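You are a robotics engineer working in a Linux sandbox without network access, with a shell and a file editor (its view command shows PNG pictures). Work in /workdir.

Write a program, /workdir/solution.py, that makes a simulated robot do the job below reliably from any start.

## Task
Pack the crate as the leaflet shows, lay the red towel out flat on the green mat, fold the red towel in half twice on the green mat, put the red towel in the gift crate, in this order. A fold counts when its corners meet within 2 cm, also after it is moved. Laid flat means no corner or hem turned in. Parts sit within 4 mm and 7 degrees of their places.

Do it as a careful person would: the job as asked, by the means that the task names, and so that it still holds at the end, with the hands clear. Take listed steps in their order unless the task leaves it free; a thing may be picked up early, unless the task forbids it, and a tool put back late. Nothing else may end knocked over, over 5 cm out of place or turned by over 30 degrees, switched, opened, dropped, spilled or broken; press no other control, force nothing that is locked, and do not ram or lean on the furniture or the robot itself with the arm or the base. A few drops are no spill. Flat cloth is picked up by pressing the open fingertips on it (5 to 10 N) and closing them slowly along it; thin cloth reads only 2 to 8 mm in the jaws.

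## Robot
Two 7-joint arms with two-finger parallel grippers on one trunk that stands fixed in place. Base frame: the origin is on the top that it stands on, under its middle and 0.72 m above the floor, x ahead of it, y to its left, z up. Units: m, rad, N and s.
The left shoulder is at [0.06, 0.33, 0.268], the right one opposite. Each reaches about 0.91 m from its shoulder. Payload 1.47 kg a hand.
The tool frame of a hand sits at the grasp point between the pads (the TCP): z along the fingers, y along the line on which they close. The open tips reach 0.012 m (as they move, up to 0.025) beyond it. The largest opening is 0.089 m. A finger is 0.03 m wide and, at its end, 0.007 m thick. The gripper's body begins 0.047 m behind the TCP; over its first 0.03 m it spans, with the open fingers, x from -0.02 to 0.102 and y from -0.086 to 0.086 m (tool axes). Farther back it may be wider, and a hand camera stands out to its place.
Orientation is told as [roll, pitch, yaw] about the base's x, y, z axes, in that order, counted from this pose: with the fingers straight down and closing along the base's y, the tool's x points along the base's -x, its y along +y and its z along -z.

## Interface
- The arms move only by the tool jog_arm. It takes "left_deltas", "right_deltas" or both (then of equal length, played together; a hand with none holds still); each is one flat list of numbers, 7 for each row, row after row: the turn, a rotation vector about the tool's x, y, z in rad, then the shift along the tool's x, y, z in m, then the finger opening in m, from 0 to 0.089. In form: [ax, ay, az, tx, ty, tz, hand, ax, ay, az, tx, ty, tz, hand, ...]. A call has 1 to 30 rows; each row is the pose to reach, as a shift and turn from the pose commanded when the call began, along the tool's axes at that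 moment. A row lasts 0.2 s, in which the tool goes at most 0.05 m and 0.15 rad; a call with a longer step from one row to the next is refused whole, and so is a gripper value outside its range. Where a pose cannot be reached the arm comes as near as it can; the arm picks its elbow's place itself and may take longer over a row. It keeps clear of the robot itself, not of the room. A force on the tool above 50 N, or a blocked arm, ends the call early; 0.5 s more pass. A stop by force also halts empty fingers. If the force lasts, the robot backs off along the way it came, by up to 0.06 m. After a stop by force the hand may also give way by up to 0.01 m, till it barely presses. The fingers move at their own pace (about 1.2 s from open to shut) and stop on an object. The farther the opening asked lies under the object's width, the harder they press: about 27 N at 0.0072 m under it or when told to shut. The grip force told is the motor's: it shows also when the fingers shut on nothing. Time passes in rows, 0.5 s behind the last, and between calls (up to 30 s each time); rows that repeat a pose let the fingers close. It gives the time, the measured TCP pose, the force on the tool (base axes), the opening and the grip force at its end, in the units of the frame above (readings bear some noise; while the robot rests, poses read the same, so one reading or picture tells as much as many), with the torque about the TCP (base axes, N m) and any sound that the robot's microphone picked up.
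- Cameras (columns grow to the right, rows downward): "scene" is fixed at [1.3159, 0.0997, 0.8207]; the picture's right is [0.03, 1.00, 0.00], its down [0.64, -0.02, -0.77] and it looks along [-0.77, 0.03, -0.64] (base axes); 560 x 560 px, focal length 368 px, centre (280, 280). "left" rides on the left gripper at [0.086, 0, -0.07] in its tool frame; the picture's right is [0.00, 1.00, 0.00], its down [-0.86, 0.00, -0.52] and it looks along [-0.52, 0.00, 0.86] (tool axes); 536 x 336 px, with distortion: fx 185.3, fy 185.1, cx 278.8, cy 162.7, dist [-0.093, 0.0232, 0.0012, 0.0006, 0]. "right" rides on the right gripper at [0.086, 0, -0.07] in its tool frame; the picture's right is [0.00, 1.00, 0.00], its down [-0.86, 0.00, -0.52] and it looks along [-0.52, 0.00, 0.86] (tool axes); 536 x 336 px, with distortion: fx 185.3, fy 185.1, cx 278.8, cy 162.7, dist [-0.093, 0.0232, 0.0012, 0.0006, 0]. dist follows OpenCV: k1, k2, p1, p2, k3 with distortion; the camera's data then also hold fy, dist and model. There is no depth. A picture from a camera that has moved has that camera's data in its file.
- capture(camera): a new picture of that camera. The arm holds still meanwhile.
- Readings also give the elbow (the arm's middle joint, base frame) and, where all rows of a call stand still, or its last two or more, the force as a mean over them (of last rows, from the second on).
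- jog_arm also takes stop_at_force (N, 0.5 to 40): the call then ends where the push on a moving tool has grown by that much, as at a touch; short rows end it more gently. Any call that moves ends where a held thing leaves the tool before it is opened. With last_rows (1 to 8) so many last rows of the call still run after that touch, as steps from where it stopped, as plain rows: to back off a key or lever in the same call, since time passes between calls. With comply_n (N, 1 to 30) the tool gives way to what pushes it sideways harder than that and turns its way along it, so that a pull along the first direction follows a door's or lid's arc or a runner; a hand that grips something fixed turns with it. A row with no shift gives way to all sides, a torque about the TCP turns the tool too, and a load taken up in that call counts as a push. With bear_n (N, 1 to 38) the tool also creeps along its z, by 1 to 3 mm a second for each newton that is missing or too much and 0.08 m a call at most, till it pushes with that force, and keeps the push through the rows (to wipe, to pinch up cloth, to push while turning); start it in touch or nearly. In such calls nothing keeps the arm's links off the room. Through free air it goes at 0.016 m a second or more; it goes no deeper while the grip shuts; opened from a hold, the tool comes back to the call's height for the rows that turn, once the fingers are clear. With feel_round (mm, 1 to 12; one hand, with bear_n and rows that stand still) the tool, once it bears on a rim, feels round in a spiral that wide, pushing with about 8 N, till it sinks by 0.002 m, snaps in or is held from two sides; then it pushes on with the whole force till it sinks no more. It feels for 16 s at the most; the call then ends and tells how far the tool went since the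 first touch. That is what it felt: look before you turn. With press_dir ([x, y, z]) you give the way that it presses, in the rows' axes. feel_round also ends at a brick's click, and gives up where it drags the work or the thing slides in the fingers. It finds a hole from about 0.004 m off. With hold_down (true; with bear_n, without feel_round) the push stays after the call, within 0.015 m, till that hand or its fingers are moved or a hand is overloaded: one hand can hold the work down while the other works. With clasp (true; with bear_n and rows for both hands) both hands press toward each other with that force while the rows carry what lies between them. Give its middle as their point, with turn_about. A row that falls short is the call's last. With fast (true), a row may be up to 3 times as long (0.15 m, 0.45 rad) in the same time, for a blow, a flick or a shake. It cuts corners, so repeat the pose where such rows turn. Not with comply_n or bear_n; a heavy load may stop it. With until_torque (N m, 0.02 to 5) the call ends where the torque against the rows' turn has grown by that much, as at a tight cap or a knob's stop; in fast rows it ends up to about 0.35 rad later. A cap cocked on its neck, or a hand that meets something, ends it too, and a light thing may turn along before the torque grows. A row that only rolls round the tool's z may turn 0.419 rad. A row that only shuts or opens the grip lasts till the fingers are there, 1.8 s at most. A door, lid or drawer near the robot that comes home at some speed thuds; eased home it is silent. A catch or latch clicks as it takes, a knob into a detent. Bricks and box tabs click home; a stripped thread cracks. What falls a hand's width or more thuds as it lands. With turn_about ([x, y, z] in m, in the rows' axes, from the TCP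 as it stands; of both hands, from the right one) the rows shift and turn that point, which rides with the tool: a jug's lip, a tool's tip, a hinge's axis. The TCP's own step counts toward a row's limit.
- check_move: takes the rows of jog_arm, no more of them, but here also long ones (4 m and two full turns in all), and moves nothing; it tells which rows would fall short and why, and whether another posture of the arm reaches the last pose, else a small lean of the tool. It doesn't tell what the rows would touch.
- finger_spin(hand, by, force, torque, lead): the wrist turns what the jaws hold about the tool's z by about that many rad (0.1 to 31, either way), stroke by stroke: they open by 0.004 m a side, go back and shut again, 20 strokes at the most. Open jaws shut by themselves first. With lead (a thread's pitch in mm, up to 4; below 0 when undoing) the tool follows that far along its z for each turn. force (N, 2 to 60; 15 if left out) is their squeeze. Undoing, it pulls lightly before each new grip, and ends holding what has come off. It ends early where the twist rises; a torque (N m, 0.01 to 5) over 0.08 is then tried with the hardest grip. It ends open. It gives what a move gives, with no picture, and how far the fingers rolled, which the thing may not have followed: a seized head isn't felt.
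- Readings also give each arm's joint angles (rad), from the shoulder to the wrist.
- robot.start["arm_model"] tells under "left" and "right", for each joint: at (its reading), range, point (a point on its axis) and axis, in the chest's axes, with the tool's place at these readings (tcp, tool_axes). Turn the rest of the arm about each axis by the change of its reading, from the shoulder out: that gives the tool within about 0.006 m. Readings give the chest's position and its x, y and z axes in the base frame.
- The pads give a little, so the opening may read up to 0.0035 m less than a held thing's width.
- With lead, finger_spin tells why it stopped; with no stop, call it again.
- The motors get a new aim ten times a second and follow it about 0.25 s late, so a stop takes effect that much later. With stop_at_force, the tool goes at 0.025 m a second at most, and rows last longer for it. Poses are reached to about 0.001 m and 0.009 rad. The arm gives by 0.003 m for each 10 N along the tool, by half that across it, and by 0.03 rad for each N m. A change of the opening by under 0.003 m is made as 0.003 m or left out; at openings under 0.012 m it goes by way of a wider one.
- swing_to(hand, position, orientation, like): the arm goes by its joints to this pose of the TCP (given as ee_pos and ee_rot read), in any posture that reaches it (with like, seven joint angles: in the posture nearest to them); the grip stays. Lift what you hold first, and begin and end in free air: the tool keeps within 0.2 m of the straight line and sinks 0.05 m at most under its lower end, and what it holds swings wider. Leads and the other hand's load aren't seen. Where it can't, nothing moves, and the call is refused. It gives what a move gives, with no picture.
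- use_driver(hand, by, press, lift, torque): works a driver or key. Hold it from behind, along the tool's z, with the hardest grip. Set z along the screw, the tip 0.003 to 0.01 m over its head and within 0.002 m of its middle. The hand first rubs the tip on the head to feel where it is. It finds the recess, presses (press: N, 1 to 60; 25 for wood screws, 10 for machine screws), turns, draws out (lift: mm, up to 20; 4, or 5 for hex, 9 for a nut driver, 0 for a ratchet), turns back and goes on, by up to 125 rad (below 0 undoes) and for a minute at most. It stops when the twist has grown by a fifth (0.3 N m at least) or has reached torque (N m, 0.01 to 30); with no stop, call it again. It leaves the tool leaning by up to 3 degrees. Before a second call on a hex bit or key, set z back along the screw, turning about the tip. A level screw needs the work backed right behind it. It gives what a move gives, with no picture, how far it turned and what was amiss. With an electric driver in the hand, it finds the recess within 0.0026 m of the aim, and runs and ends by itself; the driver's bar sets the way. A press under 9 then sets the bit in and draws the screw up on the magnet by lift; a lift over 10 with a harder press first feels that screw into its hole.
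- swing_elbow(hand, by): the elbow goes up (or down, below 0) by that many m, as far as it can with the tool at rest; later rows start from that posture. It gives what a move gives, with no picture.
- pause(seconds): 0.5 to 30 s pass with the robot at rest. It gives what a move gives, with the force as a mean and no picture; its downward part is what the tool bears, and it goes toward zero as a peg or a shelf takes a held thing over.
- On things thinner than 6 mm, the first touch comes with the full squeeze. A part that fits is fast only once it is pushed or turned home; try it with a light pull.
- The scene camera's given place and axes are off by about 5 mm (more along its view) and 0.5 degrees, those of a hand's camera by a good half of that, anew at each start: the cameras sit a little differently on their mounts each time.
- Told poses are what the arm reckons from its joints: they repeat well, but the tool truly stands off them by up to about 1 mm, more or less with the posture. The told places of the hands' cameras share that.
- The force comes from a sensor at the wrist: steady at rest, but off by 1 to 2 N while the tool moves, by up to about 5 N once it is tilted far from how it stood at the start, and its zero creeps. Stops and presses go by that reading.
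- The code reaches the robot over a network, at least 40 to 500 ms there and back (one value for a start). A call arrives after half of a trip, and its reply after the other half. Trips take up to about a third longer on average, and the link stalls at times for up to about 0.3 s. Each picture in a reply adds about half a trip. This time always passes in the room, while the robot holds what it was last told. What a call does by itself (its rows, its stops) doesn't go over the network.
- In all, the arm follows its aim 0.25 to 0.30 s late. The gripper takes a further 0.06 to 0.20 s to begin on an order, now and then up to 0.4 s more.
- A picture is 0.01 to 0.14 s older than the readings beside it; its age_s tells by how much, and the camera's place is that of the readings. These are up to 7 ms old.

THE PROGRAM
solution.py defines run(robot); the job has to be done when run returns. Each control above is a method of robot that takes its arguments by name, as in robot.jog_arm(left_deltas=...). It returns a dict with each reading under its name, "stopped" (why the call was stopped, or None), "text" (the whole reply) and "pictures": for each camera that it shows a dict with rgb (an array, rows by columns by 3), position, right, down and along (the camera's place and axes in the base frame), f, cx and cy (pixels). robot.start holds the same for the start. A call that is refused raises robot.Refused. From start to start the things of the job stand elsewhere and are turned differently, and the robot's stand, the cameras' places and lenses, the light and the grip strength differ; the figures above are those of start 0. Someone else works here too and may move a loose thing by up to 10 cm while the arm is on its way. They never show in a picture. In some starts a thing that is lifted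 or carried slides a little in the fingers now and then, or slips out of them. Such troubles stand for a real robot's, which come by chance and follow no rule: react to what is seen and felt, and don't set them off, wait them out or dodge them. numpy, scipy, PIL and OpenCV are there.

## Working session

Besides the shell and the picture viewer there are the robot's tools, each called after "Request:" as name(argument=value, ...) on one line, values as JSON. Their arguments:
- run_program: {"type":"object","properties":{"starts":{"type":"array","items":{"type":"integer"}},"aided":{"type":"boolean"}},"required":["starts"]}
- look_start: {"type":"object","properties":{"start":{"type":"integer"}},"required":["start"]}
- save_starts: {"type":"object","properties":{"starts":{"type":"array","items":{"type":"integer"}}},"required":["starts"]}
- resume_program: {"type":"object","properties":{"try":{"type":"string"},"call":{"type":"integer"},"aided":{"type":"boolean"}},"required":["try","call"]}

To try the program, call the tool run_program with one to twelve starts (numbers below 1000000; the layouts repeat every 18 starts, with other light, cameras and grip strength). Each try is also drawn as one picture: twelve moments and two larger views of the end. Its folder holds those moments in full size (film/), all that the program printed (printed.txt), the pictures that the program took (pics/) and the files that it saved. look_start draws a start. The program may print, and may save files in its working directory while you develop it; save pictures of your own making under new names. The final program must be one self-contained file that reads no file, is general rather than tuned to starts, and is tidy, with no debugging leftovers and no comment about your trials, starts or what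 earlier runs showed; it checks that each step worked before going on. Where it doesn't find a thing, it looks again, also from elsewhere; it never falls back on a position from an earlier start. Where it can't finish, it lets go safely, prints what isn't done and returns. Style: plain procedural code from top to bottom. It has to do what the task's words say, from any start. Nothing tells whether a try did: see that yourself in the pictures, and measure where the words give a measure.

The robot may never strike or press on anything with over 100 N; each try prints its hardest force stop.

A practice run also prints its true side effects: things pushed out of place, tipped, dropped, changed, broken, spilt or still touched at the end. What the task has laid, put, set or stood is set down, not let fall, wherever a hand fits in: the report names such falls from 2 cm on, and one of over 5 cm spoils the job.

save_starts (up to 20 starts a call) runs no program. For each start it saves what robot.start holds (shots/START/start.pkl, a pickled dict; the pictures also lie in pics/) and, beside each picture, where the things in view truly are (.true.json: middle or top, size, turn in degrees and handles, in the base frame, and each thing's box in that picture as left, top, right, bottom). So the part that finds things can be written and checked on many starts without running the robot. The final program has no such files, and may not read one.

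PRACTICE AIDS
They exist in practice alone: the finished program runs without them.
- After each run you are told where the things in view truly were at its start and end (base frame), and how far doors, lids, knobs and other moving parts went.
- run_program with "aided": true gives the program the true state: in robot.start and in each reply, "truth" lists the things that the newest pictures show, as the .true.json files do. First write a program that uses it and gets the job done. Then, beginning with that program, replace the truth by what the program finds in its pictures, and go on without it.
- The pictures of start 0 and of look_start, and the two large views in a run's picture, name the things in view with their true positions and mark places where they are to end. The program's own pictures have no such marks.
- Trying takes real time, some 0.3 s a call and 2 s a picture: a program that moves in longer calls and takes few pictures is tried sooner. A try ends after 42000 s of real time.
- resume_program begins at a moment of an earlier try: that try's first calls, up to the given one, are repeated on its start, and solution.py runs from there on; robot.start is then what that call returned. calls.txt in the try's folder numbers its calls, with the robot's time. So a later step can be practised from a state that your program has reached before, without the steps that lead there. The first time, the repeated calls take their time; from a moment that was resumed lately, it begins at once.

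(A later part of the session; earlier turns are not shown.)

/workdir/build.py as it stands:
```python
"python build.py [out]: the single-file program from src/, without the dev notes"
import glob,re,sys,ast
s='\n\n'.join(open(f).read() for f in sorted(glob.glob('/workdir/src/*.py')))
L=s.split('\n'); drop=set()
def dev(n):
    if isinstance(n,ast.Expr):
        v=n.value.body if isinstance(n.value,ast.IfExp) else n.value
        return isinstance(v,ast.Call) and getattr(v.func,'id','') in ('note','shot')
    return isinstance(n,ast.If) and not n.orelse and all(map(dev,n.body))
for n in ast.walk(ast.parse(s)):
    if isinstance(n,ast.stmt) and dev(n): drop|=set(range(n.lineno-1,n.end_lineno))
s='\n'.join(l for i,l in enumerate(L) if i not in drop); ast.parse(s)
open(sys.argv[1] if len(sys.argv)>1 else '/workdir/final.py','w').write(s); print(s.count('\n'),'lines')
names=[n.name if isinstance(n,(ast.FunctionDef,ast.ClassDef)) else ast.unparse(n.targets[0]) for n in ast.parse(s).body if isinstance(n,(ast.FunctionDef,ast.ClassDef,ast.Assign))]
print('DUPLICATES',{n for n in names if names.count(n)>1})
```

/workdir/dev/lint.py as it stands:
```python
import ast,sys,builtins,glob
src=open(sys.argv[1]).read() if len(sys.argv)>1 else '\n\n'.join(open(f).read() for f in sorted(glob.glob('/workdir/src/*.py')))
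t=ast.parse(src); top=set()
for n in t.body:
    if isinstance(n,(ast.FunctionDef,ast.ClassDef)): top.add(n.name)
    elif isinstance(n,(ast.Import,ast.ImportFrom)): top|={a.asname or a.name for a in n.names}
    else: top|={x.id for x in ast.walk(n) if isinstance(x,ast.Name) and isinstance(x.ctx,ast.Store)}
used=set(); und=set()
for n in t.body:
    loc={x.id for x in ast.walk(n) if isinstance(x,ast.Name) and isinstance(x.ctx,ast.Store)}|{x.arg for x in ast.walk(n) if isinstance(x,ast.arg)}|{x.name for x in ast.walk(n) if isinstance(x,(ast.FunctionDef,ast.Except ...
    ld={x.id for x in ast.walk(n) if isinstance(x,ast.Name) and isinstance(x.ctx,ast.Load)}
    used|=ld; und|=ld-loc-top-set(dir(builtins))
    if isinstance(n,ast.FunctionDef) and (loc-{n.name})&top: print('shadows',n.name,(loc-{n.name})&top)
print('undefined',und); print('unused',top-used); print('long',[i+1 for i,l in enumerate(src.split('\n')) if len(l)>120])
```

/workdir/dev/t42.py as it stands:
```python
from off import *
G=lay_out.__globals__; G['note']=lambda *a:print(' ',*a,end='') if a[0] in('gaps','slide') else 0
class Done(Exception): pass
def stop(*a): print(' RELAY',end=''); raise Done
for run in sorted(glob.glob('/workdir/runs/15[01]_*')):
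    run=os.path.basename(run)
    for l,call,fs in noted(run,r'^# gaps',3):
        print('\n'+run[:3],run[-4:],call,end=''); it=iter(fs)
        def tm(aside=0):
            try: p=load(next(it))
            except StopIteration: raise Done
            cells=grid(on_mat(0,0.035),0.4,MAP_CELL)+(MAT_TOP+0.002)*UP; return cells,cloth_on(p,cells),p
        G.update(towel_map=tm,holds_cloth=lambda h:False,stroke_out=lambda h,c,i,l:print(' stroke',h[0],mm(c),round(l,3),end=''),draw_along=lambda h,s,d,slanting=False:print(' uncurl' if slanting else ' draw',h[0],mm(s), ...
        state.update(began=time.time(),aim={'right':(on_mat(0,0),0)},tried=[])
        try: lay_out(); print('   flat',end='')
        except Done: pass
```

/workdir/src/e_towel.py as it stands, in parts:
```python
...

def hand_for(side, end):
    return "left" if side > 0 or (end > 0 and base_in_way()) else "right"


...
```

```bash
cd /workdir; sed -i 's/hand_for(/corner_hand(/g' src/e_towel.py; grep -n "corner_hand" src/*.py; python build.py; python dev/lint.py final.py | grep -v shadows; cat src/e_towel.py
```

```text
src/e_towel.py:602:def corner_hand(side, end):
src/e_towel.py:608:    hand, across, inward = corner_hand(side, -1), unit(far - near), way(-side, 0)
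src/e_towel.py:616:        draw_along(corner_hand(side, 1), far - 0.015 * across + 0.025 * inward, narrow * across)
src/e_towel.py:621:    hand, inward = corner_hand(side, end), unit(way(-side, -end))
2355 lines
DUPLICATES set()
undefined set()
unused {'run', '_'}
long []
# ---------------------------------------------------------------- seeing the towel

TOWEL = np.array([0.395, 0.275])
PITCH = 0.028           # of the flowers in a row; the rows run along the long hems
MAP_CELL = 0.002


def disc(radius):
    return cv2.getStructuringElement(cv2.MORPH_ELLIPSE, (2 * radius + 1,) * 2)


def largest_part(mask):
    parts, count = ndimage.label(mask)
    return parts == 1 + np.argmax(np.bincount(parts.ravel(), minlength=2)[1:])


def cloth_on(picture, points):
    """Which points of a grid with 2 mm between them the towel covers, its white flowers included."""
    hue, saturation, value = np.moveaxis(picture["hsv"], -1, 0)
    red = coloured(picture, "red") & picture["free"]
    pale = (saturation < 0.45) & (value > 0.55) & ~coloured(picture, "green") & picture["free"]
    red, pale = np.moveaxis(sample(np.dstack([red, pale]), project(picture, points)) > 0.5, -1, 0)
    red = cv2.morphologyEx(red.astype(np.uint8), cv2.MORPH_OPEN, disc(1))
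    parts, count = ndimage.label(cv2.morphologyEx(pale.astype(np.uint8), cv2.MORPH_OPEN, disc(2)))
    flowers = (np.bincount(parts.ravel()) < 200)[parts]
    cloth = cv2.morphologyEx(red | flowers, cv2.MORPH_CLOSE, disc(5))
    return ndimage.binary_fill_holes(largest_part(cloth & cv2.dilate(red, disc(7))))


def towel_map(aside=0.0):
    """A grid on the table, the towel's part of it and the picture, taken by the left hand from above."""
    centre = on_mat(0, 0.035)
    eye = at_height(centre, 0.36) + way(aside, 0)
    make_room("left", eye)
    travel("left", *drawn_in("left", *viewpoint(eye, heading(way(0, -1)), 0.2)), 0.2, OPEN)
    cells, picture = grid(centre, 0.4, MAP_CELL) + (MAT_TOP + 0.002) * UP, look("left")
    cloth = cloth_on(picture, cells)
    if cloth.sum() * MAP_CELL ** 2 < 0.005:
        raise Trouble("the towel is not in sight")
    note("map", corners())
    return cells, cloth, picture


def right_angles(cells, cloth):
    """The points where the outline is like a flat corner, each with the way into the cloth and its misfit."""
    offsets = grid((0, 0), 0.032, MAP_CELL)
    apart = np.linalg.norm(offsets, axis=-1)
    ways, misfits = [along(angle) for angle in np.radians(np.arange(0, 360, 6))], []
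    for inward in ways:
        wedge = expit((offsets @ inward - np.abs(offsets @ np.cross(UP, inward))) / 0.0007)
        weights = (apart < 0.033) / (apart + 0.012)
        wrong = cv2.filter2D(cloth.astype(np.float32), -1, weights * (1 - 2 * wedge)) + (weights * wedge).sum()
        misfits.append(wrong / (weights * wedge).sum())
    least, which = np.min(misfits, 0), np.argmin(misfits, 0)
    tips = (least < 0.35) & (least == ndimage.minimum_filter(least, 21))
    return [(tip, ways[number], misfit) for tip, number, misfit in zip(cells[tips], which[tips], least[tips])]


def flowers_on(cells, cloth, picture):
    rgb = sample(picture["rgb"], project(picture, cells))
    pale = rgb[..., 1] / (rgb[..., 0] + 10)
    low, high = np.percentile(pale[cloth], [25, 97])
    pale = np.clip((pale - low) / (high - low), 0, 1) * cloth
    blobs = ndimage.gaussian_filter(pale, 2.0) - ndimage.gaussian_filter(pale, 4.0)
    tops = (blobs == ndimage.maximum_filter(blobs, footprint=disc(5))) & (blobs > 0.12)
    weights = np.maximum(blobs, 0)[..., None] ** 2
    sums = cv2.filter2D(np.dstack([cells * weights, weights]), -1, disc(3) * 1.0)[tops]
    return sums[:, :3] / sums[:, 3:]


def row_share(flowers, start, end, across):
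    """The share of a line beside which a row of flowers lies open to view, as along an uncovered long hem."""
    spots = (flowers - start) @ np.c_[unit(end - start), across]
    spots = spots[(spots[:, 1] > -0.02) & (spots[:, 1] < 0.055)]
    gaps = spots[None] - spots[:, None]
    linked = (np.abs(np.linalg.norm(gaps, axis=-1) - PITCH) < 0.0025) & (gaps[..., 0] > 0.86 * PITCH)
    beyond = np.arange(0.02, norm(end - start) - 0.02, 0.005)[:, None] - spots[linked.any(1), 0]
    return ((beyond > 0) & (beyond < PITCH)).any(1).mean()


def height_at(place, pictures):
    """The height at which both pictures show the same pattern, for what the first shows at a place."""
    eye = camera(pictures[0])[0]
    heights = np.arange(0, 0.08, 0.003)
    patch = (grid(place, 0.018, MAP_CELL) + place[2] * UP).reshape(-1, 3)
    patches = eye + (1 - heights / eye[2])[:, None, None] * (patch - eye)
    reds = [sample(cv2.GaussianBlur(coloured(picture, "red") * 1.0, (0, 0), 1.0), project(picture, patches))
            for picture in pictures]
    return heights[np.argmin(((reds[0] - reds[1]) ** 2).sum(1))]


def frame_of(cells, cloth):
    """The middle of the least rectangle round the towel, its axes (the first along the mat) and its sides."""
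    near = state["mat"][2]
    middle, sides, angle = cv2.minAreaRect(cells[cloth][:, :2].astype(np.float32))
    yaw = near + wrap(np.radians(angle) - near, np.pi / 2)
    axes = np.array([along(yaw), along(yaw - np.pi / 2)])
    spread = cells[cloth] @ axes.T
    low, high = np.percentile(spread, [1.5, 98.5], axis=0)
    return at_height((low + high) / 2 @ axes, MAT_TOP), axes, (high - low) / 0.97


# ---------------------------------------------------------------- taking hold of it

PRESS = 6.5
RIDGE = 0.013           # how far the fingers close while they press
TIP_DEPTH = 0.018       # of a pinch across a corner, from its tip
NO_LEAN = np.zeros(3)


def reaching(hand, place, facing, lean=NO_LEAN, level=False):
    """Fingers down with the camera on the side of facing, tipped by lean and as the reach asks.

    With level, the reach does not lift one fingertip above the other. A stretched right arm would sink
    onto the leaflet, so it is stretched only where such a lean does not help.
    """
    out = along(bearing_of(hand, place))
    reaches = [0.66] if not level else [0.675, 0.71] if hand == "right" and abs(facing @ out) > 0.3 else [0.71]
    for most, more in product(reaches, sorted(np.arange(-1.3, 1.31, 0.05), key=lambda more: abs(more - 0.01))):
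        axes = tool_axes(heading(-facing), lean + more * (facing if level else out))
        body = min((place + axes @ [x, y, -0.047])[2] for x, y in ((0, 0.086), (0, -0.086), (0.102, 0)))
        if 0.205 < wrist_reach(hand, place, axes) < most and body > 0.015:
            return axes
    raise Trouble(f"the {hand} hand cannot reach the towel")


def can_pinch(hand, place):
    """Whether a place is in reach, and clear of the crate, the leaflet and the table's edge."""
    (u, v), most = mat_place(place), 0.72 if base_in_way() else 0.75
    return 0.17 < distance_of(hand, place) < most and -0.25 < u < 0.205 and -0.19 < v < 0.185


def clear_away(hand):
    back_off(hand)
    if hand == "right" and aim(hand)[0][2] < SAFE_HEIGHT - 0.01:
        stand_by(hand)
    else:
        park(hand)


def make_room(hand, place):
    """Sends the other hand away if it is idle and near a place that this one is to go to."""
    other = OTHER[hand]
    if not holds_cloth(other) and norm((aim(other)[0] - place)[:2]) < 0.27:
        clear_away(other)


def approach(hand, place, axes, width):
    """Goes to a pose low over the mat; from far off, by way of the place past the leaflet."""
    make_room(hand, place)
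    if hand == "right" and norm((aim(hand)[0] - on_mat(0, 0))[:2]) > 0.45:
        stand_by(hand)
    travel(hand, place, axes, 0.12, width)


def shut_on_cloth(hand):
    """Fingers that meet a thick fold stop too soon; a second bite holds it firmly."""
    set_fingers(hand, 0.0)
    if grip_force(hand) < 18:
        set_fingers(hand, opening(hand) + 0.005)
        set_fingers(hand, 0.0)


def touch_mat(hand, tips):
    """Lowers fingertips that reach that far beyond the grasp point till they touch the cloth."""
    return descend(hand, tips + 0.015, 3.0) or descend(hand, tips - 0.008, 3.0, step=0.0015)


def gather(hand, middle, facing, span, above=0.045, toward=NO_LEAN):
    """Presses the open fingertips on the cloth to both sides of middle, and closes them along it.

    With toward, the finger on that side stays where it is.
    """
    axes = reaching(hand, at_height(middle, 0.03), facing, level=True)

    def row(width, z):
        return at_height(middle, z) + (span - width) / 2 * toward - tip_length(width) * axes[:, 2], axes, width

    approach(hand, *row(span, above))
    touch_mat(hand, tip_length(span))
    widths = [span, span, *np.linspace(span, RIDGE, max(int(span / 0.006), 6)), RIDGE]
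    for _ in range(2):
        z = (aim(hand)[0] + tip_length(opening(hand)) * axes[:, 2])[2]
        play({hand: [row(width, z) for width in widths]}, bear_n=PRESS, press_dir=list(-axes[2]))
        widths = [width for width in widths if width < opening(hand) - 0.004]
        if "left the tool" not in (state["now"]["stopped"] or "") or not widths:
            break
    rise(hand, aim(hand)[0][2] + 0.0065)     # the table's drag would hold the fingers back
    shut_on_cloth(hand)
    rise(hand, aim(hand)[0][2] + 0.01)
    note("gathered", hand, mm(middle), opening(hand), grip_force(hand))


def holds_cloth(hand):
    return state["asked"][hand] == 0 and opening(hand) > 0.0004


def pinch(hand, middle, facing, span, **options):
    if not can_pinch(hand, middle):
        raise Trouble(f"the {hand} hand cannot reach the towel")
    for more in (0.0, 0.008):
        gather(hand, middle + more * unit(on_mat(0, 0) - middle), facing, min(span + more, OPEN), **options)
        if opening(hand) > 0.0014:
            return
    raise Trouble(f"the {hand} hand did not get hold of the towel")


def carry(goals, step=0.03):
    """Moves hands that hold the towel together, in straight lines, to their (place, axes)."""
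    count = max(len(line(aim(hand), goal, step)) for hand, goal in goals.items())
    stopped = play({hand: line(aim(hand), goal, count=count) for hand, goal in goals.items()})
    if stopped or not all(map(holds_cloth, goals)):
        raise Trouble("the towel could not be carried on")
    for hand in goals:
        raise_elbow(hand)


def facing_of(hand):
    return -along(yaw_and_lean(aim(hand)[1])[0])


def overhang(axes):
    """How far the lean of a hand takes the cloth in its fingertips off the place under the grasp point."""
    return 0.02 * (axes[:, 2] + UP)


def held_at(hand):
    return aim(hand)[0] + overhang(aim(hand)[1])


def hold_out(right, direction, length, step=0.03, facings=None):
    """Carries the towel till the right hand holds it at right and the left one that far from there.

    The hands turn with the line between them, unless they are told which way to face.
    """
    twist = turn((heading(direction) - heading(held_at("left") - held_at("right"))) * UP)
    facings, goals = facings or [twist @ facing_of(hand) for hand in HANDS], {}
    for hand, place, facing in zip(HANDS, (right + length * unit(direction), right), facings):
        axes = reaching(hand, place, facing)
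        goals[hand] = place - overhang(axes), axes
    carry(goals, step)


def tighten(step=0.01):
    """Draws the hands apart till the towel pulls at them; gives the length of cloth between them."""
    direction = unit(held_at("left") - held_at("right"))
    slack = (force("right") - force("left")) @ direction / 2
    while norm(held_at("left") - held_at("right")) < norm(TOWEL):
        move("left", aim("left")[0] + step * direction)
        if not all(map(holds_cloth, HANDS)):
            break
        if (force("right") - force("left")) @ direction / 2 > slack + 0.9:
            note("taut", round(norm(held_at("left") - held_at("right")), 3), corners())
            return norm(held_at("left") - held_at("right"))
    raise Trouble("the towel does not hang from both hands")


def let_go(hands=HANDS, width=0.04):
    play({hand: [(*aim(hand), width)] for hand in hands})
    play({hand: line(aim(hand), (aim(hand)[0] - 0.07 * aim(hand)[1][:, 2], aim(hand)[1]), count=3)
          for hand in hands})


def back_off(hand):
    """Takes a hand that leans toward its own base outward, to where it can stand upright."""
    place, axes = aim(hand)
    out = at_height(place - SHOULDER[hand], 0)
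    if norm(out) < 0.26:
        move(hand, at_height(SHOULDER[hand] + 0.26 * unit(out), max(place[2], 0.12)))


def put_down():
    """Lays whatever the hands still hold of the towel on the mat, and takes the right arm out of the way."""
    lifted = [hand for hand in HANDS if holds_cloth(hand) and aim(hand)[0][2] > 0.09]
    if len(lifted) == 2:
        for z in (0.35, 0.06):
            play({hand: line(aim(hand), (place, reaching(hand, place, facing_of(hand))), count=25)
                  for hand, place in zip(HANDS, (on_mat(0.07, 0.07, z), on_mat(-0.14, -0.11, z)))})
    for hand in HANDS[::-1]:
        if lifted != [hand] and state["asked"][hand] < 0.03:
            let_go([hand])
    if lifted != ["right"]:
        clear_away("right")
    if lifted != ["left"]:
        back_off("left")
    if len(lifted) == 1:
        drag_out(lifted[0])
    if lifted == ["right"]:
        clear_away("right")


def drag_out(hand):
    """Trails the towel down along the mat with one hand, so that its lowest corner comes to lie free."""
    start, end = (0.12 * JOINT_SENSE[hand], -0.08), (-0.16 * JOINT_SENSE[hand], -0.07)
    if base_in_way():
        start, end = ((-0.14, 0.04), (0.15, 0.07)) if hand == "left" else ((-0.05, 0.1), (-0.1, -0.15))
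    facing = way(0, 1) if hand == "left" else way(1, 0)
    park(OTHER[hand])
    move(hand, *raised(hand, *aim(hand), 0.48))
    for place in (on_mat(*start, 0.48), on_mat(*start, 0.33), on_mat(*end, 0.05)):
        travel(hand, place, reaching(hand, place, facing), 0.0)
    let_go([hand], 0.06)


# ---------------------------------------------------------------- laying it flat

PATIENCE = 6000.0    # seconds from the start after which the towel is not taken up again
TOUCH_UPS = 4
FLAT = np.array([0.0098, 0.0098, 0.012, 0.017])      # the faults that an end of a flat towel may seem to have
SMOOTH = np.array([0.0085, 0.0085, 0.012, 0.012])    # and those that are not worth a touch
HANGING_END = 0.44   # the height at which the right hand takes the end of the hanging towel


def out_of_time():
    return time.time() - state["began"] > PATIENCE


def base_in_way():
    """Whether the left arm's base stands right by the mat; else the mat's far side is hard to reach."""
    return distance_of("left", state["mat"]) < 0.45


def hanging_place(z):
    return on_mat(-0.15, 0.02, z) if base_in_way() else on_mat(0.08, -0.1, z)


def pointing(hand):
    """The way that a hand points when it holds the towel in the air."""
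    return bearing_of(hand, hanging_place(0)) - (hand == "left") * (1.0 if base_in_way() else 0.35)
< truncated lines 339-395 >
... holds up; gives the length between."""
    for deeper in (0.0, 0.012, 0.024):
        state["now"] = state["robot"].pause(seconds=2.0)
        tip = lowest_corner()
        length = norm(pose("left")[0] - tip)
        note("lowest", mm(tip), length, corners())
        if length < 0.28:
            raise Trouble("the towel hangs in a bunch")
        grip = tip + 0.012 * UP + deeper * along(pointing("right"))
        lean = np.interp(grip[2], [0.33, 0.41, 0.5], [1.1, 1.4, 1.6])     # keeps the wrist above the leaflet
        before = grip - 0.09 * along(pointing("right"))
        move("right", before, level_hand("right", lean))
        move("right", grip, step=0.02)
        shut_on_cloth("right")
        if holds_cloth("right"):
            return length
        move("right", before, width=OPEN)
    raise Trouble("the hanging corner was missed")


def pinch_corner(hand, tip, inward):
    """Takes a corner by its two hems. The left camera looks away from its base, the right one at the cloth."""
    facing = inward * np.sign(inward @ (tip - SHOULDER[hand])) if hand == "left" else inward
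    pinch(hand, tip + TIP_DEPTH * inward, facing, 0.075, above=0.07)


def take_free_corner(cells, cloth, picture):
    """The left hand takes the point of the outline that is most like a corner lying alone on the mat."""
    pictures, middle = [picture, towel_map(0.12)[2]], cells[cloth].mean(0)

    def doubt(corner):
        tip, inward, misfit = corner
        return (height_at(tip + 0.012 * inward, pictures) + 0.07 * misfit - 0.1 * norm(tip - middle)
                + 0.01 * times_tried(tip))

    free = [corner for corner in right_angles(cells, cloth) if can_pinch("left", corner[0] + TIP_DEPTH * corner[1])]
    if not free:
        inner = cells[cv2.erode(cloth.astype(np.uint8), disc(5)) > 0]
        nearest = min(inner, key=lambda cell: norm(cell - on_mat(0, 0.05)))
        free = [(nearest, unit(middle - on_mat(0, 0.05)), 1.0)]
    tip, inward, _ = min(free, key=doubt)
    state["tried"].append(tip)
    pinch_corner("left", tip, inward)


def lay_down(right, direction, length, drop, last=0.0):
    """Trails the towel, which hangs down by drop, toward the robot, till right is only last away.

    One that is not laid out in full lands farther off, so that its lower hem is still drawn smooth.
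    """
    back = np.cross(direction, UP)
    path = (drop, drop + 0.1, 0.03), (drop, drop, 0.02), (0.05, 0.065, 0.02)
    if last:
        path = (drop + 0.055, drop + 0.1, 0.03), (drop + 0.055, drop, 0.02), (0.2, 0.17, 0.02), (last, 0.16, 0.02)
    for far, z, step in path:
        hold_out(at_height(right + far * back, z), direction, length, step)
    room = (0.198 - mat_place(right + last * back)[0]) / (direction @ way(1, 0))     # short of the crate
    hold_out(at_height(right + last * back, 0.038), direction, min(length, room), 0.012)
    note("laid", corners())


def lay_by_diagonal(view):
    """Hangs the towel up by a corner, takes the lowest one too, and lays it down doubled between them.

    The right hand keeps its corner.
    """
    start, end, slant = (-0.22, -0.07), (-0.22, -0.11), unit(way(1, -0.15))
    if base_in_way():
        start, end, slant = (-0.28, -0.07), (-0.125, -0.22), way(0.64, 0.77)
    take_free_corner(*view)
    travel("left", hanging_place(0.87), level_hand("left", 1.55), 0.5)
    length = take_lowest()
    hold_out(on_mat(*start, 0.38), slant, max(length - 0.07, 0.25), facings=(-slant, slant))
    lay_down(on_mat(*end), slant, tighten() - 0.022, 0.22)
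    let_go(["left"], 0.05)
    back_off("left")


def arms_clear(right, left):
    """Whether the right hand gets to its place without coming under the left arm."""
    return beside(right, SHOULDER["left"], left) > 0.15 and bearing_of("left", left) > bearing_of("left", right)


def far_tip(points, start):
    """The point of the cloth that lies farthest from start, told as a corner with a poor fit."""
    tip = points[np.argmax(np.linalg.norm(points - start, axis=1))]
    inward = unit(points[np.linalg.norm(points - tip, axis=1) < 0.05].mean(0) - tip)
    return tip + 0.006 * inward, inward, 0.24


def open_hem(cells, cloth, picture):
    """The ends, right and left, of the best long hem that no other layer covers, and the way across it."""
    flowers, corners_seen = flowers_on(cells, cloth, picture), right_angles(cells, cloth)
    held = at_height(aim("right")[0], cells[0, 0, 2])
    if holds_cloth("right"):
        corners_seen = [end for end in corners_seen if norm(end[0] - held) > 0.1] + [far_tip(cells[cloth], held)]
    ends = {hand: [end for end in corners_seen if can_pinch(hand, end[0] + TIP_DEPTH * end[1])
                   and times_tried(end[0]) < 2] for hand in HANDS}
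    if holds_cloth("right"):
        ends["right"].append((held, unit(cells[cloth].mean(0) - held), None))
    best, least = None, 0.5
    for right, left in product(ends["right"], ends["left"]):
        length, hem = norm(left[0] - right[0]), unit(left[0] - right[0])
        if 0.29 < length < 0.41 and min(right[1] @ hem, -left[1] @ hem) > 0.3 and arms_clear(right[0], left[0]):
            across = np.cross(UP, hem) * np.sign(np.cross(hem, right[1] + left[1])[2])
            hidden, full = (0.0, 0.375) if right[2] else (0.09, 0.35)     # a held end is bunched up
            share = row_share(flowers, right[0] + hidden * hem, left[0], across)
            far = ((right[0] + left[0]) / 2 - on_mat(0, 0)) @ way(-0.5, 0.87)
            doubt = 0.7 * (1 - share) + left[2] + (right[2] or 0.13) + 1.5 * max(0, full - length) - 0.8 * far
            note("pair", mm(right[0]), mm(left[0]), round(share, 2), round(doubt, 2)) if share > 0.5 else 0
            if share > 0.65 and doubt < least:
                best, least = (right, left, across), doubt
    return best


def flat_hem(right, left):
    """Whether a hem lies at its full length between two clean corners, where the fingers can close across it."""
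    hem, misfits = left[0] - right[0], (left[2], right[2] or 1.0)
    far = max(abs(np.cross(unit(hem), end[0] - SHOULDER[hand])[2]) for hand, end in zip(HANDS, (left, right)))
    return (-0.016 < norm(hem) - TOWEL[0] < 0.006 and max(misfits) < 0.2 and sum(misfits) < 0.3
            and abs(left[1] @ right[1]) < 0.55 and far < 0.715)


def lay_by_hem(right, left, across):
    """Hangs the towel up by a long hem and lays it down, which leaves the other long hem flat and free.

    Taken by such a flat hem, it is laid in its place on the mat; else askew, where both hands reach.
    """
    length, hem, flat = norm(left[0] - right[0]), unit(left[0] - right[0]), flat_hem(right, left)
    note("hem", mm(right[0]), mm(left[0]), flat)
    state["tried"] += [left[0]]
    if holds_cloth("right") and right[2]:
        let_go(["right"])
    ends = [("left", left, -1), ("right", right, 1)]
    if not flat and right[2] and right[2] < left[2] + 0.05:
        ends.reverse()      # the clean corner first: gathering the other one may draw it away
    for hand, (tip, inward, misfit), side in ends:
        if flat:
            pinch(hand, tip + 0.017 * side * hem + 0.014 * across, side * hem, 0.04)
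        elif misfit:
            pinch_corner(hand, tip, inward)
    carry({hand: raised(hand, *aim(hand), 0.2) for hand in HANDS})
    state["tried"] = []
    if flat:
        hold_out(on_mat(-0.19, -0.02, 0.36), way(0.93, 0.37), length - 0.048)
        length = tighten(0.005) - 0.001
        lay_down(on_mat(-0.006 - length / 2, -0.09), unit(way(1, 0.045)), length, 0.258)
    else:
        hold_out(on_mat(-0.2, -0.06, 0.43), way(0.75, 0.66), length - 0.05)
        end, slant = ((-0.1, -0.215), 0.4) if base_in_way() else ((-0.175, -0.195), 0.0)
        lay_down(on_mat(*end), unit(way(1, slant)), tighten() - 0.01, 0.255, 0.09)
    let_go(width=0.05)
    back_off("left")
    stand_by("right")


def fingertips_on(hand, spot, facing):
    """The pose in which the shut fingers just touch the mat at a spot; leaning ones do so with their lower edge."""
    axes = reaching(hand, at_height(spot, 0.03) - 0.008 * along(bearing_of(hand, spot)), facing)
    spot = spot + 0.011 * np.clip(axes[2, 0] / 0.2, -1, 1) * axes[:, 0]
    lowest = 0.007 * abs(axes[2, 1]) + 0.015 * abs(axes[2, 0])
    return at_height(spot, MAT_TOP + lowest) - tip_length(0) * axes[:, 2], axes


def lift_off(hand):
    move(hand, aim(hand)[0] - 0.06 * aim(hand)[1][:, 2])
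    back_off(hand)
    if hand == "right":
        stand_by(hand)


def stroke_out(hand, corner, inward, length):
    """Strokes the cloth outward over a length, up to a corner, with the shut fingers, and pats that down."""
    while distance_of(hand, corner) < 0.09:
        corner = corner + 0.002 * inward
    place, axes = fingertips_on(hand, corner, way(0, 1))
    approach(hand, place + (length + 0.02) * inward + 0.06 * UP, axes, 0.0)
    move(hand, place + length * inward + 0.005 * UP, step=0.015)
    move(hand, place + 0.008 * inward + 0.0045 * UP, step=0.01)
    descend(hand, place[2] - 0.008, 3.0, step=0.001)
    note("smoothed", hand, mm(corner), round(length, 3), corners())
    lift_off(hand)


def draw_along(hand, spot, shift, slanting=False):
    """Draws the cloth along the mat by shift, with the shut fingers pressed on a spot.

    With slanting they come down against that way, which opens a tip that curls under.
    """
    place, axes = fingertips_on(hand, spot + shift, way(0, 1))
    start = place + 0.6 * shift if slanting else place - shift
    approach(hand, start + 0.04 * UP, axes, 0.0)
    if slanting:
        move(hand, start + 0.016 * UP, step=0.01)
        move(hand, place - shift + 0.006 * UP, step=0.004)
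    descend(hand, place[2] - 0.008, 2.0, step=0.0015)
    move(hand, aim(hand)[0] + shift, step=0.003, bear_n=3.0, press_dir=list(-axes[2]))
    note("drawn", hand, mm(spot), mm(spot + shift), slanting, corners())
    lift_off(hand)


def measure_corner(cells, cloth, signs):
    """Where the two hems at a corner of the spread towel would meet, and how much of that tip is missing."""
    middle, axes, _ = frame_of(cells, cloth)
    out = ((cells[cloth] - middle) @ axes.T) * signs
    out = out[out.sum(1) > out.sum(1).max() - 0.03]
    return middle + (out.max(0) * signs) @ axes, (out.max(0).sum() - out.sum(1).max()) / 2 ** 0.5


def measure_end(side):
    """The near and far corner at one end of the towel; what their tips and its width lack, and its overhang."""
    cells, cloth, _ = towel_map(0.16 * side)
    (near, far), gaps = zip(*(measure_corner(cells, cloth, (side, end)) for end in (-1, 1)))
    return np.array([near, far]), np.r_[gaps, TOWEL[1] - norm(far - near), mat_place(far)[1] - MAT_SIZE[1] / 2]


def corner_hand(side, end):
    return "left" if side > 0 or (end > 0 and base_in_way()) else "right"


def widen(side, near, far, narrow, over, turned_in):
    """Brings an end of the towel to its width and onto the mat: a hem is stroked out, a pleat is drawn apart."""
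    hand, across, inward = corner_hand(side, -1), unit(far - near), way(-side, 0)
    room = mat_place(near)[1] + (0.11 if hand == "left" and base_in_way() else 0.145)
    if turned_in and narrow > 0.02:
        stroke_out(hand, near - narrow * across + 0.008 * inward, across + 0.3 * inward, 0.025 + 1.8 * narrow)
    elif room > 0.008 and (room > narrow - 0.008 or over + narrow > 0.012):
        shift = min(max(narrow, 0) + max(over + 0.004, 0) + 0.003, room)
        draw_along(hand, near + 0.01 * across + 0.02 * inward, -shift * across)
    elif narrow > 0.008:
        draw_along(corner_hand(side, 1), far - 0.015 * across + 0.025 * inward, narrow * across)


def open_tip(side, end, corner, under):
    """Lays a tip flat that curls under, or up."""
    hand, inward = corner_hand(side, end), unit(way(-side, -end))
    if not under:
        stroke_out(hand, corner + way(-0.008 * side, 0), way(-0.3 * side, -end), 0.045)
    elif distance_of(hand, corner) > 0.087:
        draw_along(hand, corner + 0.03 * inward, -0.015 * inward, slanting=True)


def smooth_out(view):
    """Touches up the spread towel; tells whether it then lies flat on the mat, and gives its last map.

    A tip that curls up seems to lack less from over the middle. The third time, the other remedy is tried.
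    """
    for number in range(TOUCH_UPS + 1):
        if not spread_out(*view[:2], (0.02, 0.04), 0.05):
            break
        tips, faults = map(np.array, zip(measure_end(1), measure_end(-1)))
        note("gaps", *np.round(faults * 1e3).astype(int))
        amiss = faults > (FLAT if number else SMOOTH)
        if not amiss.any():
            hems = np.linalg.norm(tips[0] - tips[1], axis=1)
            return hems.min() > TOWEL[0] - 0.02 and spread_out(*view[:2], 0.016, 0.018), view
        if number == TOUCH_UPS:
            break
        for side, corners_here, faults_here, amiss_here in zip((1, -1), tips, faults, amiss):
            if amiss_here[2:].any():
                widen(side, *corners_here, *faults_here[2:], (faults[:, 2].min() > 0.02) != (number == 2))
                continue
            for end, corner, gap, wrong in zip((-1, 1), corners_here, faults_here, amiss_here):
                if wrong:
                    under = measure_corner(*view[:2], (side, end))[1] > max(gap - 0.0035, 0.0085)
                    open_tip(side, end, corner, under != (number == 2))
        view = towel_map()
    return False, view


def spread_out(cells, cloth, short, over):
    """Whether the towel lies as a rectangle that lacks no more than short, and overhangs the mat by less than over."""
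    middle, _, sides = frame_of(cells, cloth)
    full = cloth.sum() * MAP_CELL ** 2 / sides.prod()
    beyond = (np.abs(mat_place(cells[cloth])) - np.array(MAT_SIZE) / 2).max()
    if full > 0.9: note("spread", mm(middle), sides, round(full, 3), round(beyond, 4))
    return (sides > TOWEL - short).all() and full > 0.95 and beyond < over


def lay_out():
    """Goes on spreading the towel till it lies flat on the mat; gives its map."""
    lays, troubles, failed = 0, 0, False
    while True:
        try:
            if failed:
                put_down()
            held, failed = holds_cloth("right"), False
            flat, view = (False, towel_map(0.03)) if held else smooth_out(towel_map())
            if flat:
                return view
            if out_of_time():
                put_down()
                break
            lays, hem = lays + 1, open_hem(*view)
            if hem and (lays < 5 or flat_hem(*hem[:2])):
                lay_by_hem(*hem)
            elif held:
                put_down()
            else:
                lays = 0
                lay_by_diagonal(view)
        except Trouble as trouble:
            note("TROUBLE", trouble, corners())
            troubles, failed = troubles + 1, True
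            if troubles > 5:
                raise
            print("Once more:", trouble)
    raise Trouble("the towel could not be laid flat")
```

```bash
cd /workdir; cat src/f_fold.py src/g_run.py
```

```text
# ---------------------------------------------------------------- folding it and putting it away

def fold_once(cells, cloth, picture):
    """Lifts the towel by the ends of its middle row, so that the halves hang together, and trails them down."""
    middle, axes, sides = frame_of(cells, cloth)
    flowers = (flowers_on(cells, cloth, picture) - middle) @ axes.T
    for hand, side in zip(HANDS, (1, -1)):
        end = np.array([side * (sides[0] / 2 - 0.018), 0.0])
        row = flowers[(abs(flowers - end) < (0.06, 0.013)).all(1), 1]
        end[1] = row.mean() if len(row) else 0.0
        pinch(hand, middle + end @ axes, axes[0], 0.05)
    direction, forth = unit(way(1, 0.06)), unit(way(0.06, -1))
    half = norm(held_at("left") - held_at("right")) / 2 * direction
    for far, z, leans, step in (
            (0.12, 0.14, (-0.3, -0.45), 0.03), (0.17, 0.19, (-0.5, -0.65), 0.03), (0.175, 0.16, (-0.5, -0.65), 0.03),
            (0.11, 0.115, (-0.3, -0.5), 0.015), (0.035, 0.04, (0.2, -0.2), 0.02), (0.0, 0.036, (0.4, -0.1), 0.006)):
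        centre = on_mat(-0.018, -0.035, z) - far * forth
        carry({hand: (place, reaching(hand, place, direction, lean * forth))
               for hand, place, lean in zip(HANDS, (centre + half, centre - half), leans)}, step)
        if z > 0.18:
            state["now"] = state["robot"].pause(seconds=1.5)
    note("ONCE", corners())


def fold_again():
    """The left hand takes its end of the first fold round to the other end, which turns that half over.

    It goes a little farther, which lifts the new fold off the mat, so that a finger can get at it.
    """
    left, right = (at_height(aim(hand)[0], 0) for hand in HANDS)
    right = right + 0.004 * unit(right - left)
    centre, half = (left + right) / 2, (left - right) / 2
    let_go(["right"], 0.028)
    stand_by("right")
    park("right")
    for angle, z, lean in ((0.25, 0.075, 0.15), (0.6, 0.075, 0.0), (1.0, 0.07, 0.0), (1.4, 0.06, 0.2),
                           (1.8, 0.056, 0.4), (2.2, 0.056, 0.5), (2.6, 0.056, 0.5), (2.9, 0.056, 0.5),
                           (np.pi + 0.03, 0.056, 0.5)):
        place = centre + np.cos(angle) * half + 0.95 * np.sin(angle) * np.cross(half, UP) + z * UP
        facing = turn(-angle * UP) @ unit(half)
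        axes = reaching("left", place, facing, lean * np.cross(UP, facing))
        carry({"left": (place, axes)}, 0.016 if angle < 2.7 else 0.008)
    let_go(["left"], 0.02)


def check_fold(cells, cloth, most):
    """The frame of the folded towel. Corners that do not meet make its outline too large."""
    frame = _, _, sides = frame_of(cells, cloth)
    excess = sides - TOWEL / 2
    note("FOLD", mm(frame[0]), excess, round(cloth.sum() * MAP_CELL ** 2 / sides.prod(), 3), rel())
    if (excess > most).any() or excess.min() < -0.015:
        raise Trouble("the corners of the folded towel do not meet")
    return frame


def open_corner(cells, cloth, picture):
    """The folded towel's outermost corner, and where the flowers lie from it along the towel's axes."""
    axes = frame_of(cells, cloth)[1]
    corner = cells[cloth][np.argmax(cells[cloth] @ axes.T @ (-1, 0.35))]
    return corner, (flowers_on(cells, cloth, picture) - corner) @ axes.T


def top_slide(before, after):
    """How far the top layer's flowers have slid from the outermost corner, and how well they then match."""
    before, after = before[(abs(before) < (0.14, 0.122)).all(1)] @ (1, 1j), after @ (1, 1j)

    def match(guess):
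        moved = before * np.exp(1j * guess[2]) + complex(*guess[:2])
        return np.exp(-(abs(moved[:, None] - after).min(1, initial=1.0) / 0.006) ** 2).mean()

    best = max(product(np.arange(-0.008, 0.025, 0.002), np.arange(-0.016, 0.037, 0.002),
                       np.arange(-0.12, 0.13, 0.02)), key=lambda guess: match(guess) - 0.5 * norm(guess[:2]))
    return np.array(best[:2]), match(best)


def draw_top(spot, facing, shift):
    """Draws the folded towel's top layer along by shift, with the shut fingers set lightly on a spot."""
    place, axes = fingertips_on("left", spot, facing)
    travel("left", place + 0.032 * UP, axes, 0.1, 0.0)
    descend("left", place[2], 1.0, step=0.001)
    move("left", aim("left")[0] + shift, step=0.003)
    rise("left", 0.1)


def pat_spot(frame):
    """The spot just inside the folded towel's open corner."""
    middle, axes, sides = frame
    return middle + ((sides / 2 - 0.012) * (-1, 1)) @ axes


def pat_down(frame):
    """Presses the open corner flat, coming from inside: the topmost tip tends to curl up."""
    out, far = frame[1]
    place, axes = fingertips_on("left", pat_spot(frame), far)
    travel("left", place + 0.012 * (out - far) + 0.036 * UP, axes, 0.1, 0.0)
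    move("left", place + 0.02 * UP, step=0.006)
    descend("left", place[2], 3.0, step=0.001)
    note("pat", mm(pat_spot(frame)), round(pose("left")[0][2] - place[2], 4), force("left"))
    rise("left", 0.1)


def clamp_fold():
    """Takes all four layers at the middle of the last fold: one finger pins them, the other turns the fold up.

    A fold that lies too flat for that is lifted by drawing at the top layer. Gives the flowers as they lay before.
    """
    flowers = None
    for number, bite in enumerate((0.02, 0.02, 0.018, 0.021, 0.017, 0.034)):
        view = towel_map(-0.1)
        middle, (out, far), sides = check_fold(*view[:2], (0.013, 0.01))
        flowers = open_corner(*view)[1] if flowers is None else flowers
        edge = middle + sides[0] / 2 * out
        travel("left", *viewpoint(at_height(edge, 0.2) + 0.05 * far, heading(-far), 0.1), 0.1, OPEN)
        cells = grid(edge, 0.1, MAP_CELL) + (MAT_TOP + 0.006) * UP
        band = (np.abs((cells - edge) @ np.c_[out, far]) < (0.016, 0.025)).all(-1)
        edge = edge + (cloth_on(look("left"), cells)[band].mean() - 0.5) * 0.032 * out
        note("edge", mm(edge), bite)
        gather("left", edge + (0.004 - bite / 2) * out, far, bite + 0.008, toward=-out)
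        caught = opening("left")
        if 0.0035 < caught < 0.0065 or (number > 2 and caught > 0.0028):
            return flowers
        let_go(["left"], 0.03)
        if caught < 0.003 and number < 3:
            draw_top(middle + 0.015 * far, far, -0.006 * out)
    raise Trouble("the folded towel was not caught by all its layers")


def crate_view():
    return drawn_in("left", *viewpoint(at_height(shifted(state["crate"], 0, BAY_Y), 0.23), heading(way(0, -1)), 0.4))


def bay_map():
    """A grid round the large compartment, the towel's part of it and the picture."""
    state["asked"]["left"] = OPEN
    look_at_crate(crate_view)
    cells, picture = grid(shifted(state["crate"], 0, BAY_Y), 0.2, MAP_CELL) + (FLOOR + 0.006) * UP, look("left")
    picture["free"] &= ~coloured(picture, "wood")
    return cells, cloth_on(picture, cells), picture


def in_bay(cells, reach):
    """Which cells lie within that reach, along and across, of the large compartment's middle."""
    middle, axes = level_frame(shifted(state["crate"], 0, BAY_Y))
    return (np.abs((cells - middle) @ axes)[..., :2] < reach).all(-1)


def stow():
    """Draws the folded towel by its last fold over the crate's wall into the large compartment."""
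    look_at_crate(crate_view)
    pat_down(check_fold(*towel_map(-0.1)[:2], (0.013, 0.01)))
    flowers = clamp_fold()
    for x, z, lean, step in ((0.295, 0.06, 0.1, 0.015), (0.185, 0.095, 0.25, 0.02), (0.065, 0.095, 0.25, 0.015),
                             (-0.025, 0.08, 0.25, 0.012), (-0.072, 0.06, 0.1, 0.01), (-0.089, 0.046, 0.0, 0.008)):
        place, yaw = at_height(shifted(state["crate"], x, BAY_Y), z), state["crate"][2]
        axes = reaching("left", place, along(yaw + np.pi / 2), lean * along(yaw), level=True)
        carry({"left": (place, axes)}, step)
        note("SEE", x, look("left") and rel(), opening("left"))
    let_go(["left"], 0.036)
    square_up(flowers)


def square_up(flowers):
    """Checks the towel in the crate and pats it down. A top layer that has slid, or shows a pleat, is drawn back."""
    patted = False
    for number in range(6):
        view = cells, cloth, _ = bay_map()
        if not cloth.any() or in_bay(cells[cloth], (0.122, 0.1)).mean() < 0.99:
            raise Trouble("the towel does not lie in the crate")
        frame = _, axes, _ = check_fold(cells, cloth, (0.014, 0.016))      # from so near, the thick folds look wider
        corner, flowers_now = open_corner(*view)
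        slide, match = top_slide(flowers, flowers_now)
        note("slide", mm(corner), slide, round(match, 2))
        if match < (0.75 if number else 0.87):
            slide = np.array([max(slide[0], 0.014), slide[1]])
        if norm(slide) > (0.0135 if number else 0.0115):
            draw_top(corner + (slide + (0.055, -0.05)) @ axes, axes[1], -slide @ axes)
        elif patted or not in_bay(pat_spot(frame), (0.095, 0.08)):
            return
        else:
            pat_down(frame)
            patted = True
    raise Trouble("the corners of the towel no longer meet")


def take_back():
    """Fetches a towel that lies badly in the crate back onto the mat."""
    for span in (0.05, 0.07, 0.07):
        cells, cloth, _ = bay_map()
        inner = cells[(cv2.erode(cloth.astype(np.uint8), disc(8)) > 0) & in_bay(cells, (0.07, 0.06))]
        if not len(inner):
            return
        middle = inner[np.argmin(np.linalg.norm(inner - inner.mean(0), axis=1))]
        gather("left", middle, along(state["crate"][2] + np.pi / 2), span)
        if holds_cloth("left"):
            drag_out("left")
            return
    raise Trouble("the towel could not be taken out of the crate again")
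# ---------------------------------------------------------------- the job

ATTEMPTS = 6


def put_towel_away():
    for attempt in range(ATTEMPTS):
        try:
            if attempt:
                put_down()
                take_back()
            view = lay_out()
            note("FLAT", corners())
            fold_once(*view)
            fold_again()
            stow()
            note("STOWED")
            return
        except (Trouble, state["robot"].Refused) as trouble:
            note("TROUBLE", trouble, corners())
            print("With the towel:", trouble)
            if out_of_time():
                break
    raise Trouble("the towel did not come to lie folded in the crate")


def withdraw():
    """Sets down what the hands still hold, opens them and takes them out of the way."""
    for hand in HANDS[::-1]:
        try:
            if grip_force(hand) > 5:
                descend(hand, 0.04, 3.0)
                set_fingers(hand, min(opening(hand) + 0.025, OPEN))
            rise(hand, CARRY_HEIGHT)
            clear_away(hand)
        except (Trouble, state["robot"].Refused) as trouble:
            print(f"The {hand} hand stays where it is: {trouble}.")


def run(robot):
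    state.update(robot=robot, now=robot.start, aim={}, asked=dict.fromkeys(HANDS, OPEN),
                 mount={hand: np.zeros(6) for hand in HANDS}, gains={hand: np.ones(3) for hand in HANDS},
                 places={}, feet={}, tried=[], chance=np.random.default_rng(0), began=time.time())
    undone = "packing the crate, and spreading, folding and packing the towel"
    try:
        pack_crate(survey(robot.start))
        note("PACKED")
        undone = "spreading, folding and packing the towel"
        put_towel_away()
    except (Trouble, robot.Refused) as trouble:
        print(f"Not done: {undone} ({trouble}).")
    withdraw()
```

```bash
cd /workdir/dev; (timeout 100 python t42.py | tail -15) ; (timeout 60 python t46.py | tail -5); cd ..; python -c "
import importlib.util,sys
s=importlib.util.spec_from_file_location('f','final.py'); m=importlib.util.module_from_spec(s); s.loader.exec_module(m); print(m.PATIENCE, m.run)"; grep -n "note(\|shot(\|corners()\|rel()\|open(" final.py | head
```

```text
151 2003 434  gaps [12  4 -1 11] [ 4 20 -8 19] uncurl l (169,-71,0) (179,-81,0) draw r (-188,-81,0) (-188,-107,0)
151 2003 461  gaps [14  1 -2 12] [ 4 13 -2  0] draw l (170,-82,0) (171,-100,0) uncurl l (-193,152,0) (-204,162,0)
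151 2003 483  gaps [12  3  1  4] [ 3  8 11 17] uncurl l (148,-75,0) (158,-86,0) draw r (-209,-63,0) (-211,-99,0)
151 2004 264  gaps [ 5  3 20 -9] [  4   2  -2 -20] draw l (171,-81,0) (172,-100,0)
151 2004 283  gaps [ 5  5  5 -8] [  4   1  -2 -20]   flat
151 2006 182  gaps [  3   2  34 -16] [  1   5  32 -22] stroke l (187,-118,0) 0.086 stroke r (-197,-124,0) 0.082
151 2006 210  gaps [  5   5   3 -16] [  3   5  -1 -22]   flat
151 2007 209  gaps [ 4 12 18  0] [  3   3  -1 -26] draw l (172,-70,0) (176,-95,0)
151 2007 228  gaps [ 5 10  5  1] [  8   3  -2 -25] uncurl l (131,152,0) (142,163,0)
151 2009 319  gaps [  3   3  13 -19] [ 11   3   1 -23] draw l (149,139,0) (149,152,0) uncurl r (-181,-102,0) (-192,-113,0)
151 2009 343  gaps [  5   6   7 -15] [ 14   3  -2 -38] uncurl r (-183,-120,0) (-193,-130,0)
151 2009 362  gaps [  8   3   4 -16] [ 14   4  -3 -56] uncurl r (-184,-138,0) (-195,-149,0)
151 2009 383  gaps [  8   4   5 -18] [ 15   4  -4 -76] uncurl r (-185,-158,0) (-195,-168,0)
151 2009 402  gaps [  9   2   1 -21] [ 13   6  -4 -98] uncurl l (161,-95,0) (172,-106,0) stroke r (-198,-199,0) 0.045
151 2011 184  gaps [ 3  4 -4 -7] [  5   2   5 -29]   flat2005 ('draw', 'right') [0.503 0.608 0.439 0.487]
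2005 ('tip-10', 'right') [0.512 0.626 0.411 0.508]
2005 ('tip-11', 'right') [0.503 0.593 0.419 0.503]
2005 ('tip10', 'right') [0.511 0.656 0.333 0.715]
2005 ('tip11', 'right') [0.515 0.671 0.299 0.738]
6000.0 <function run at 0x7fd1f451d620>
```

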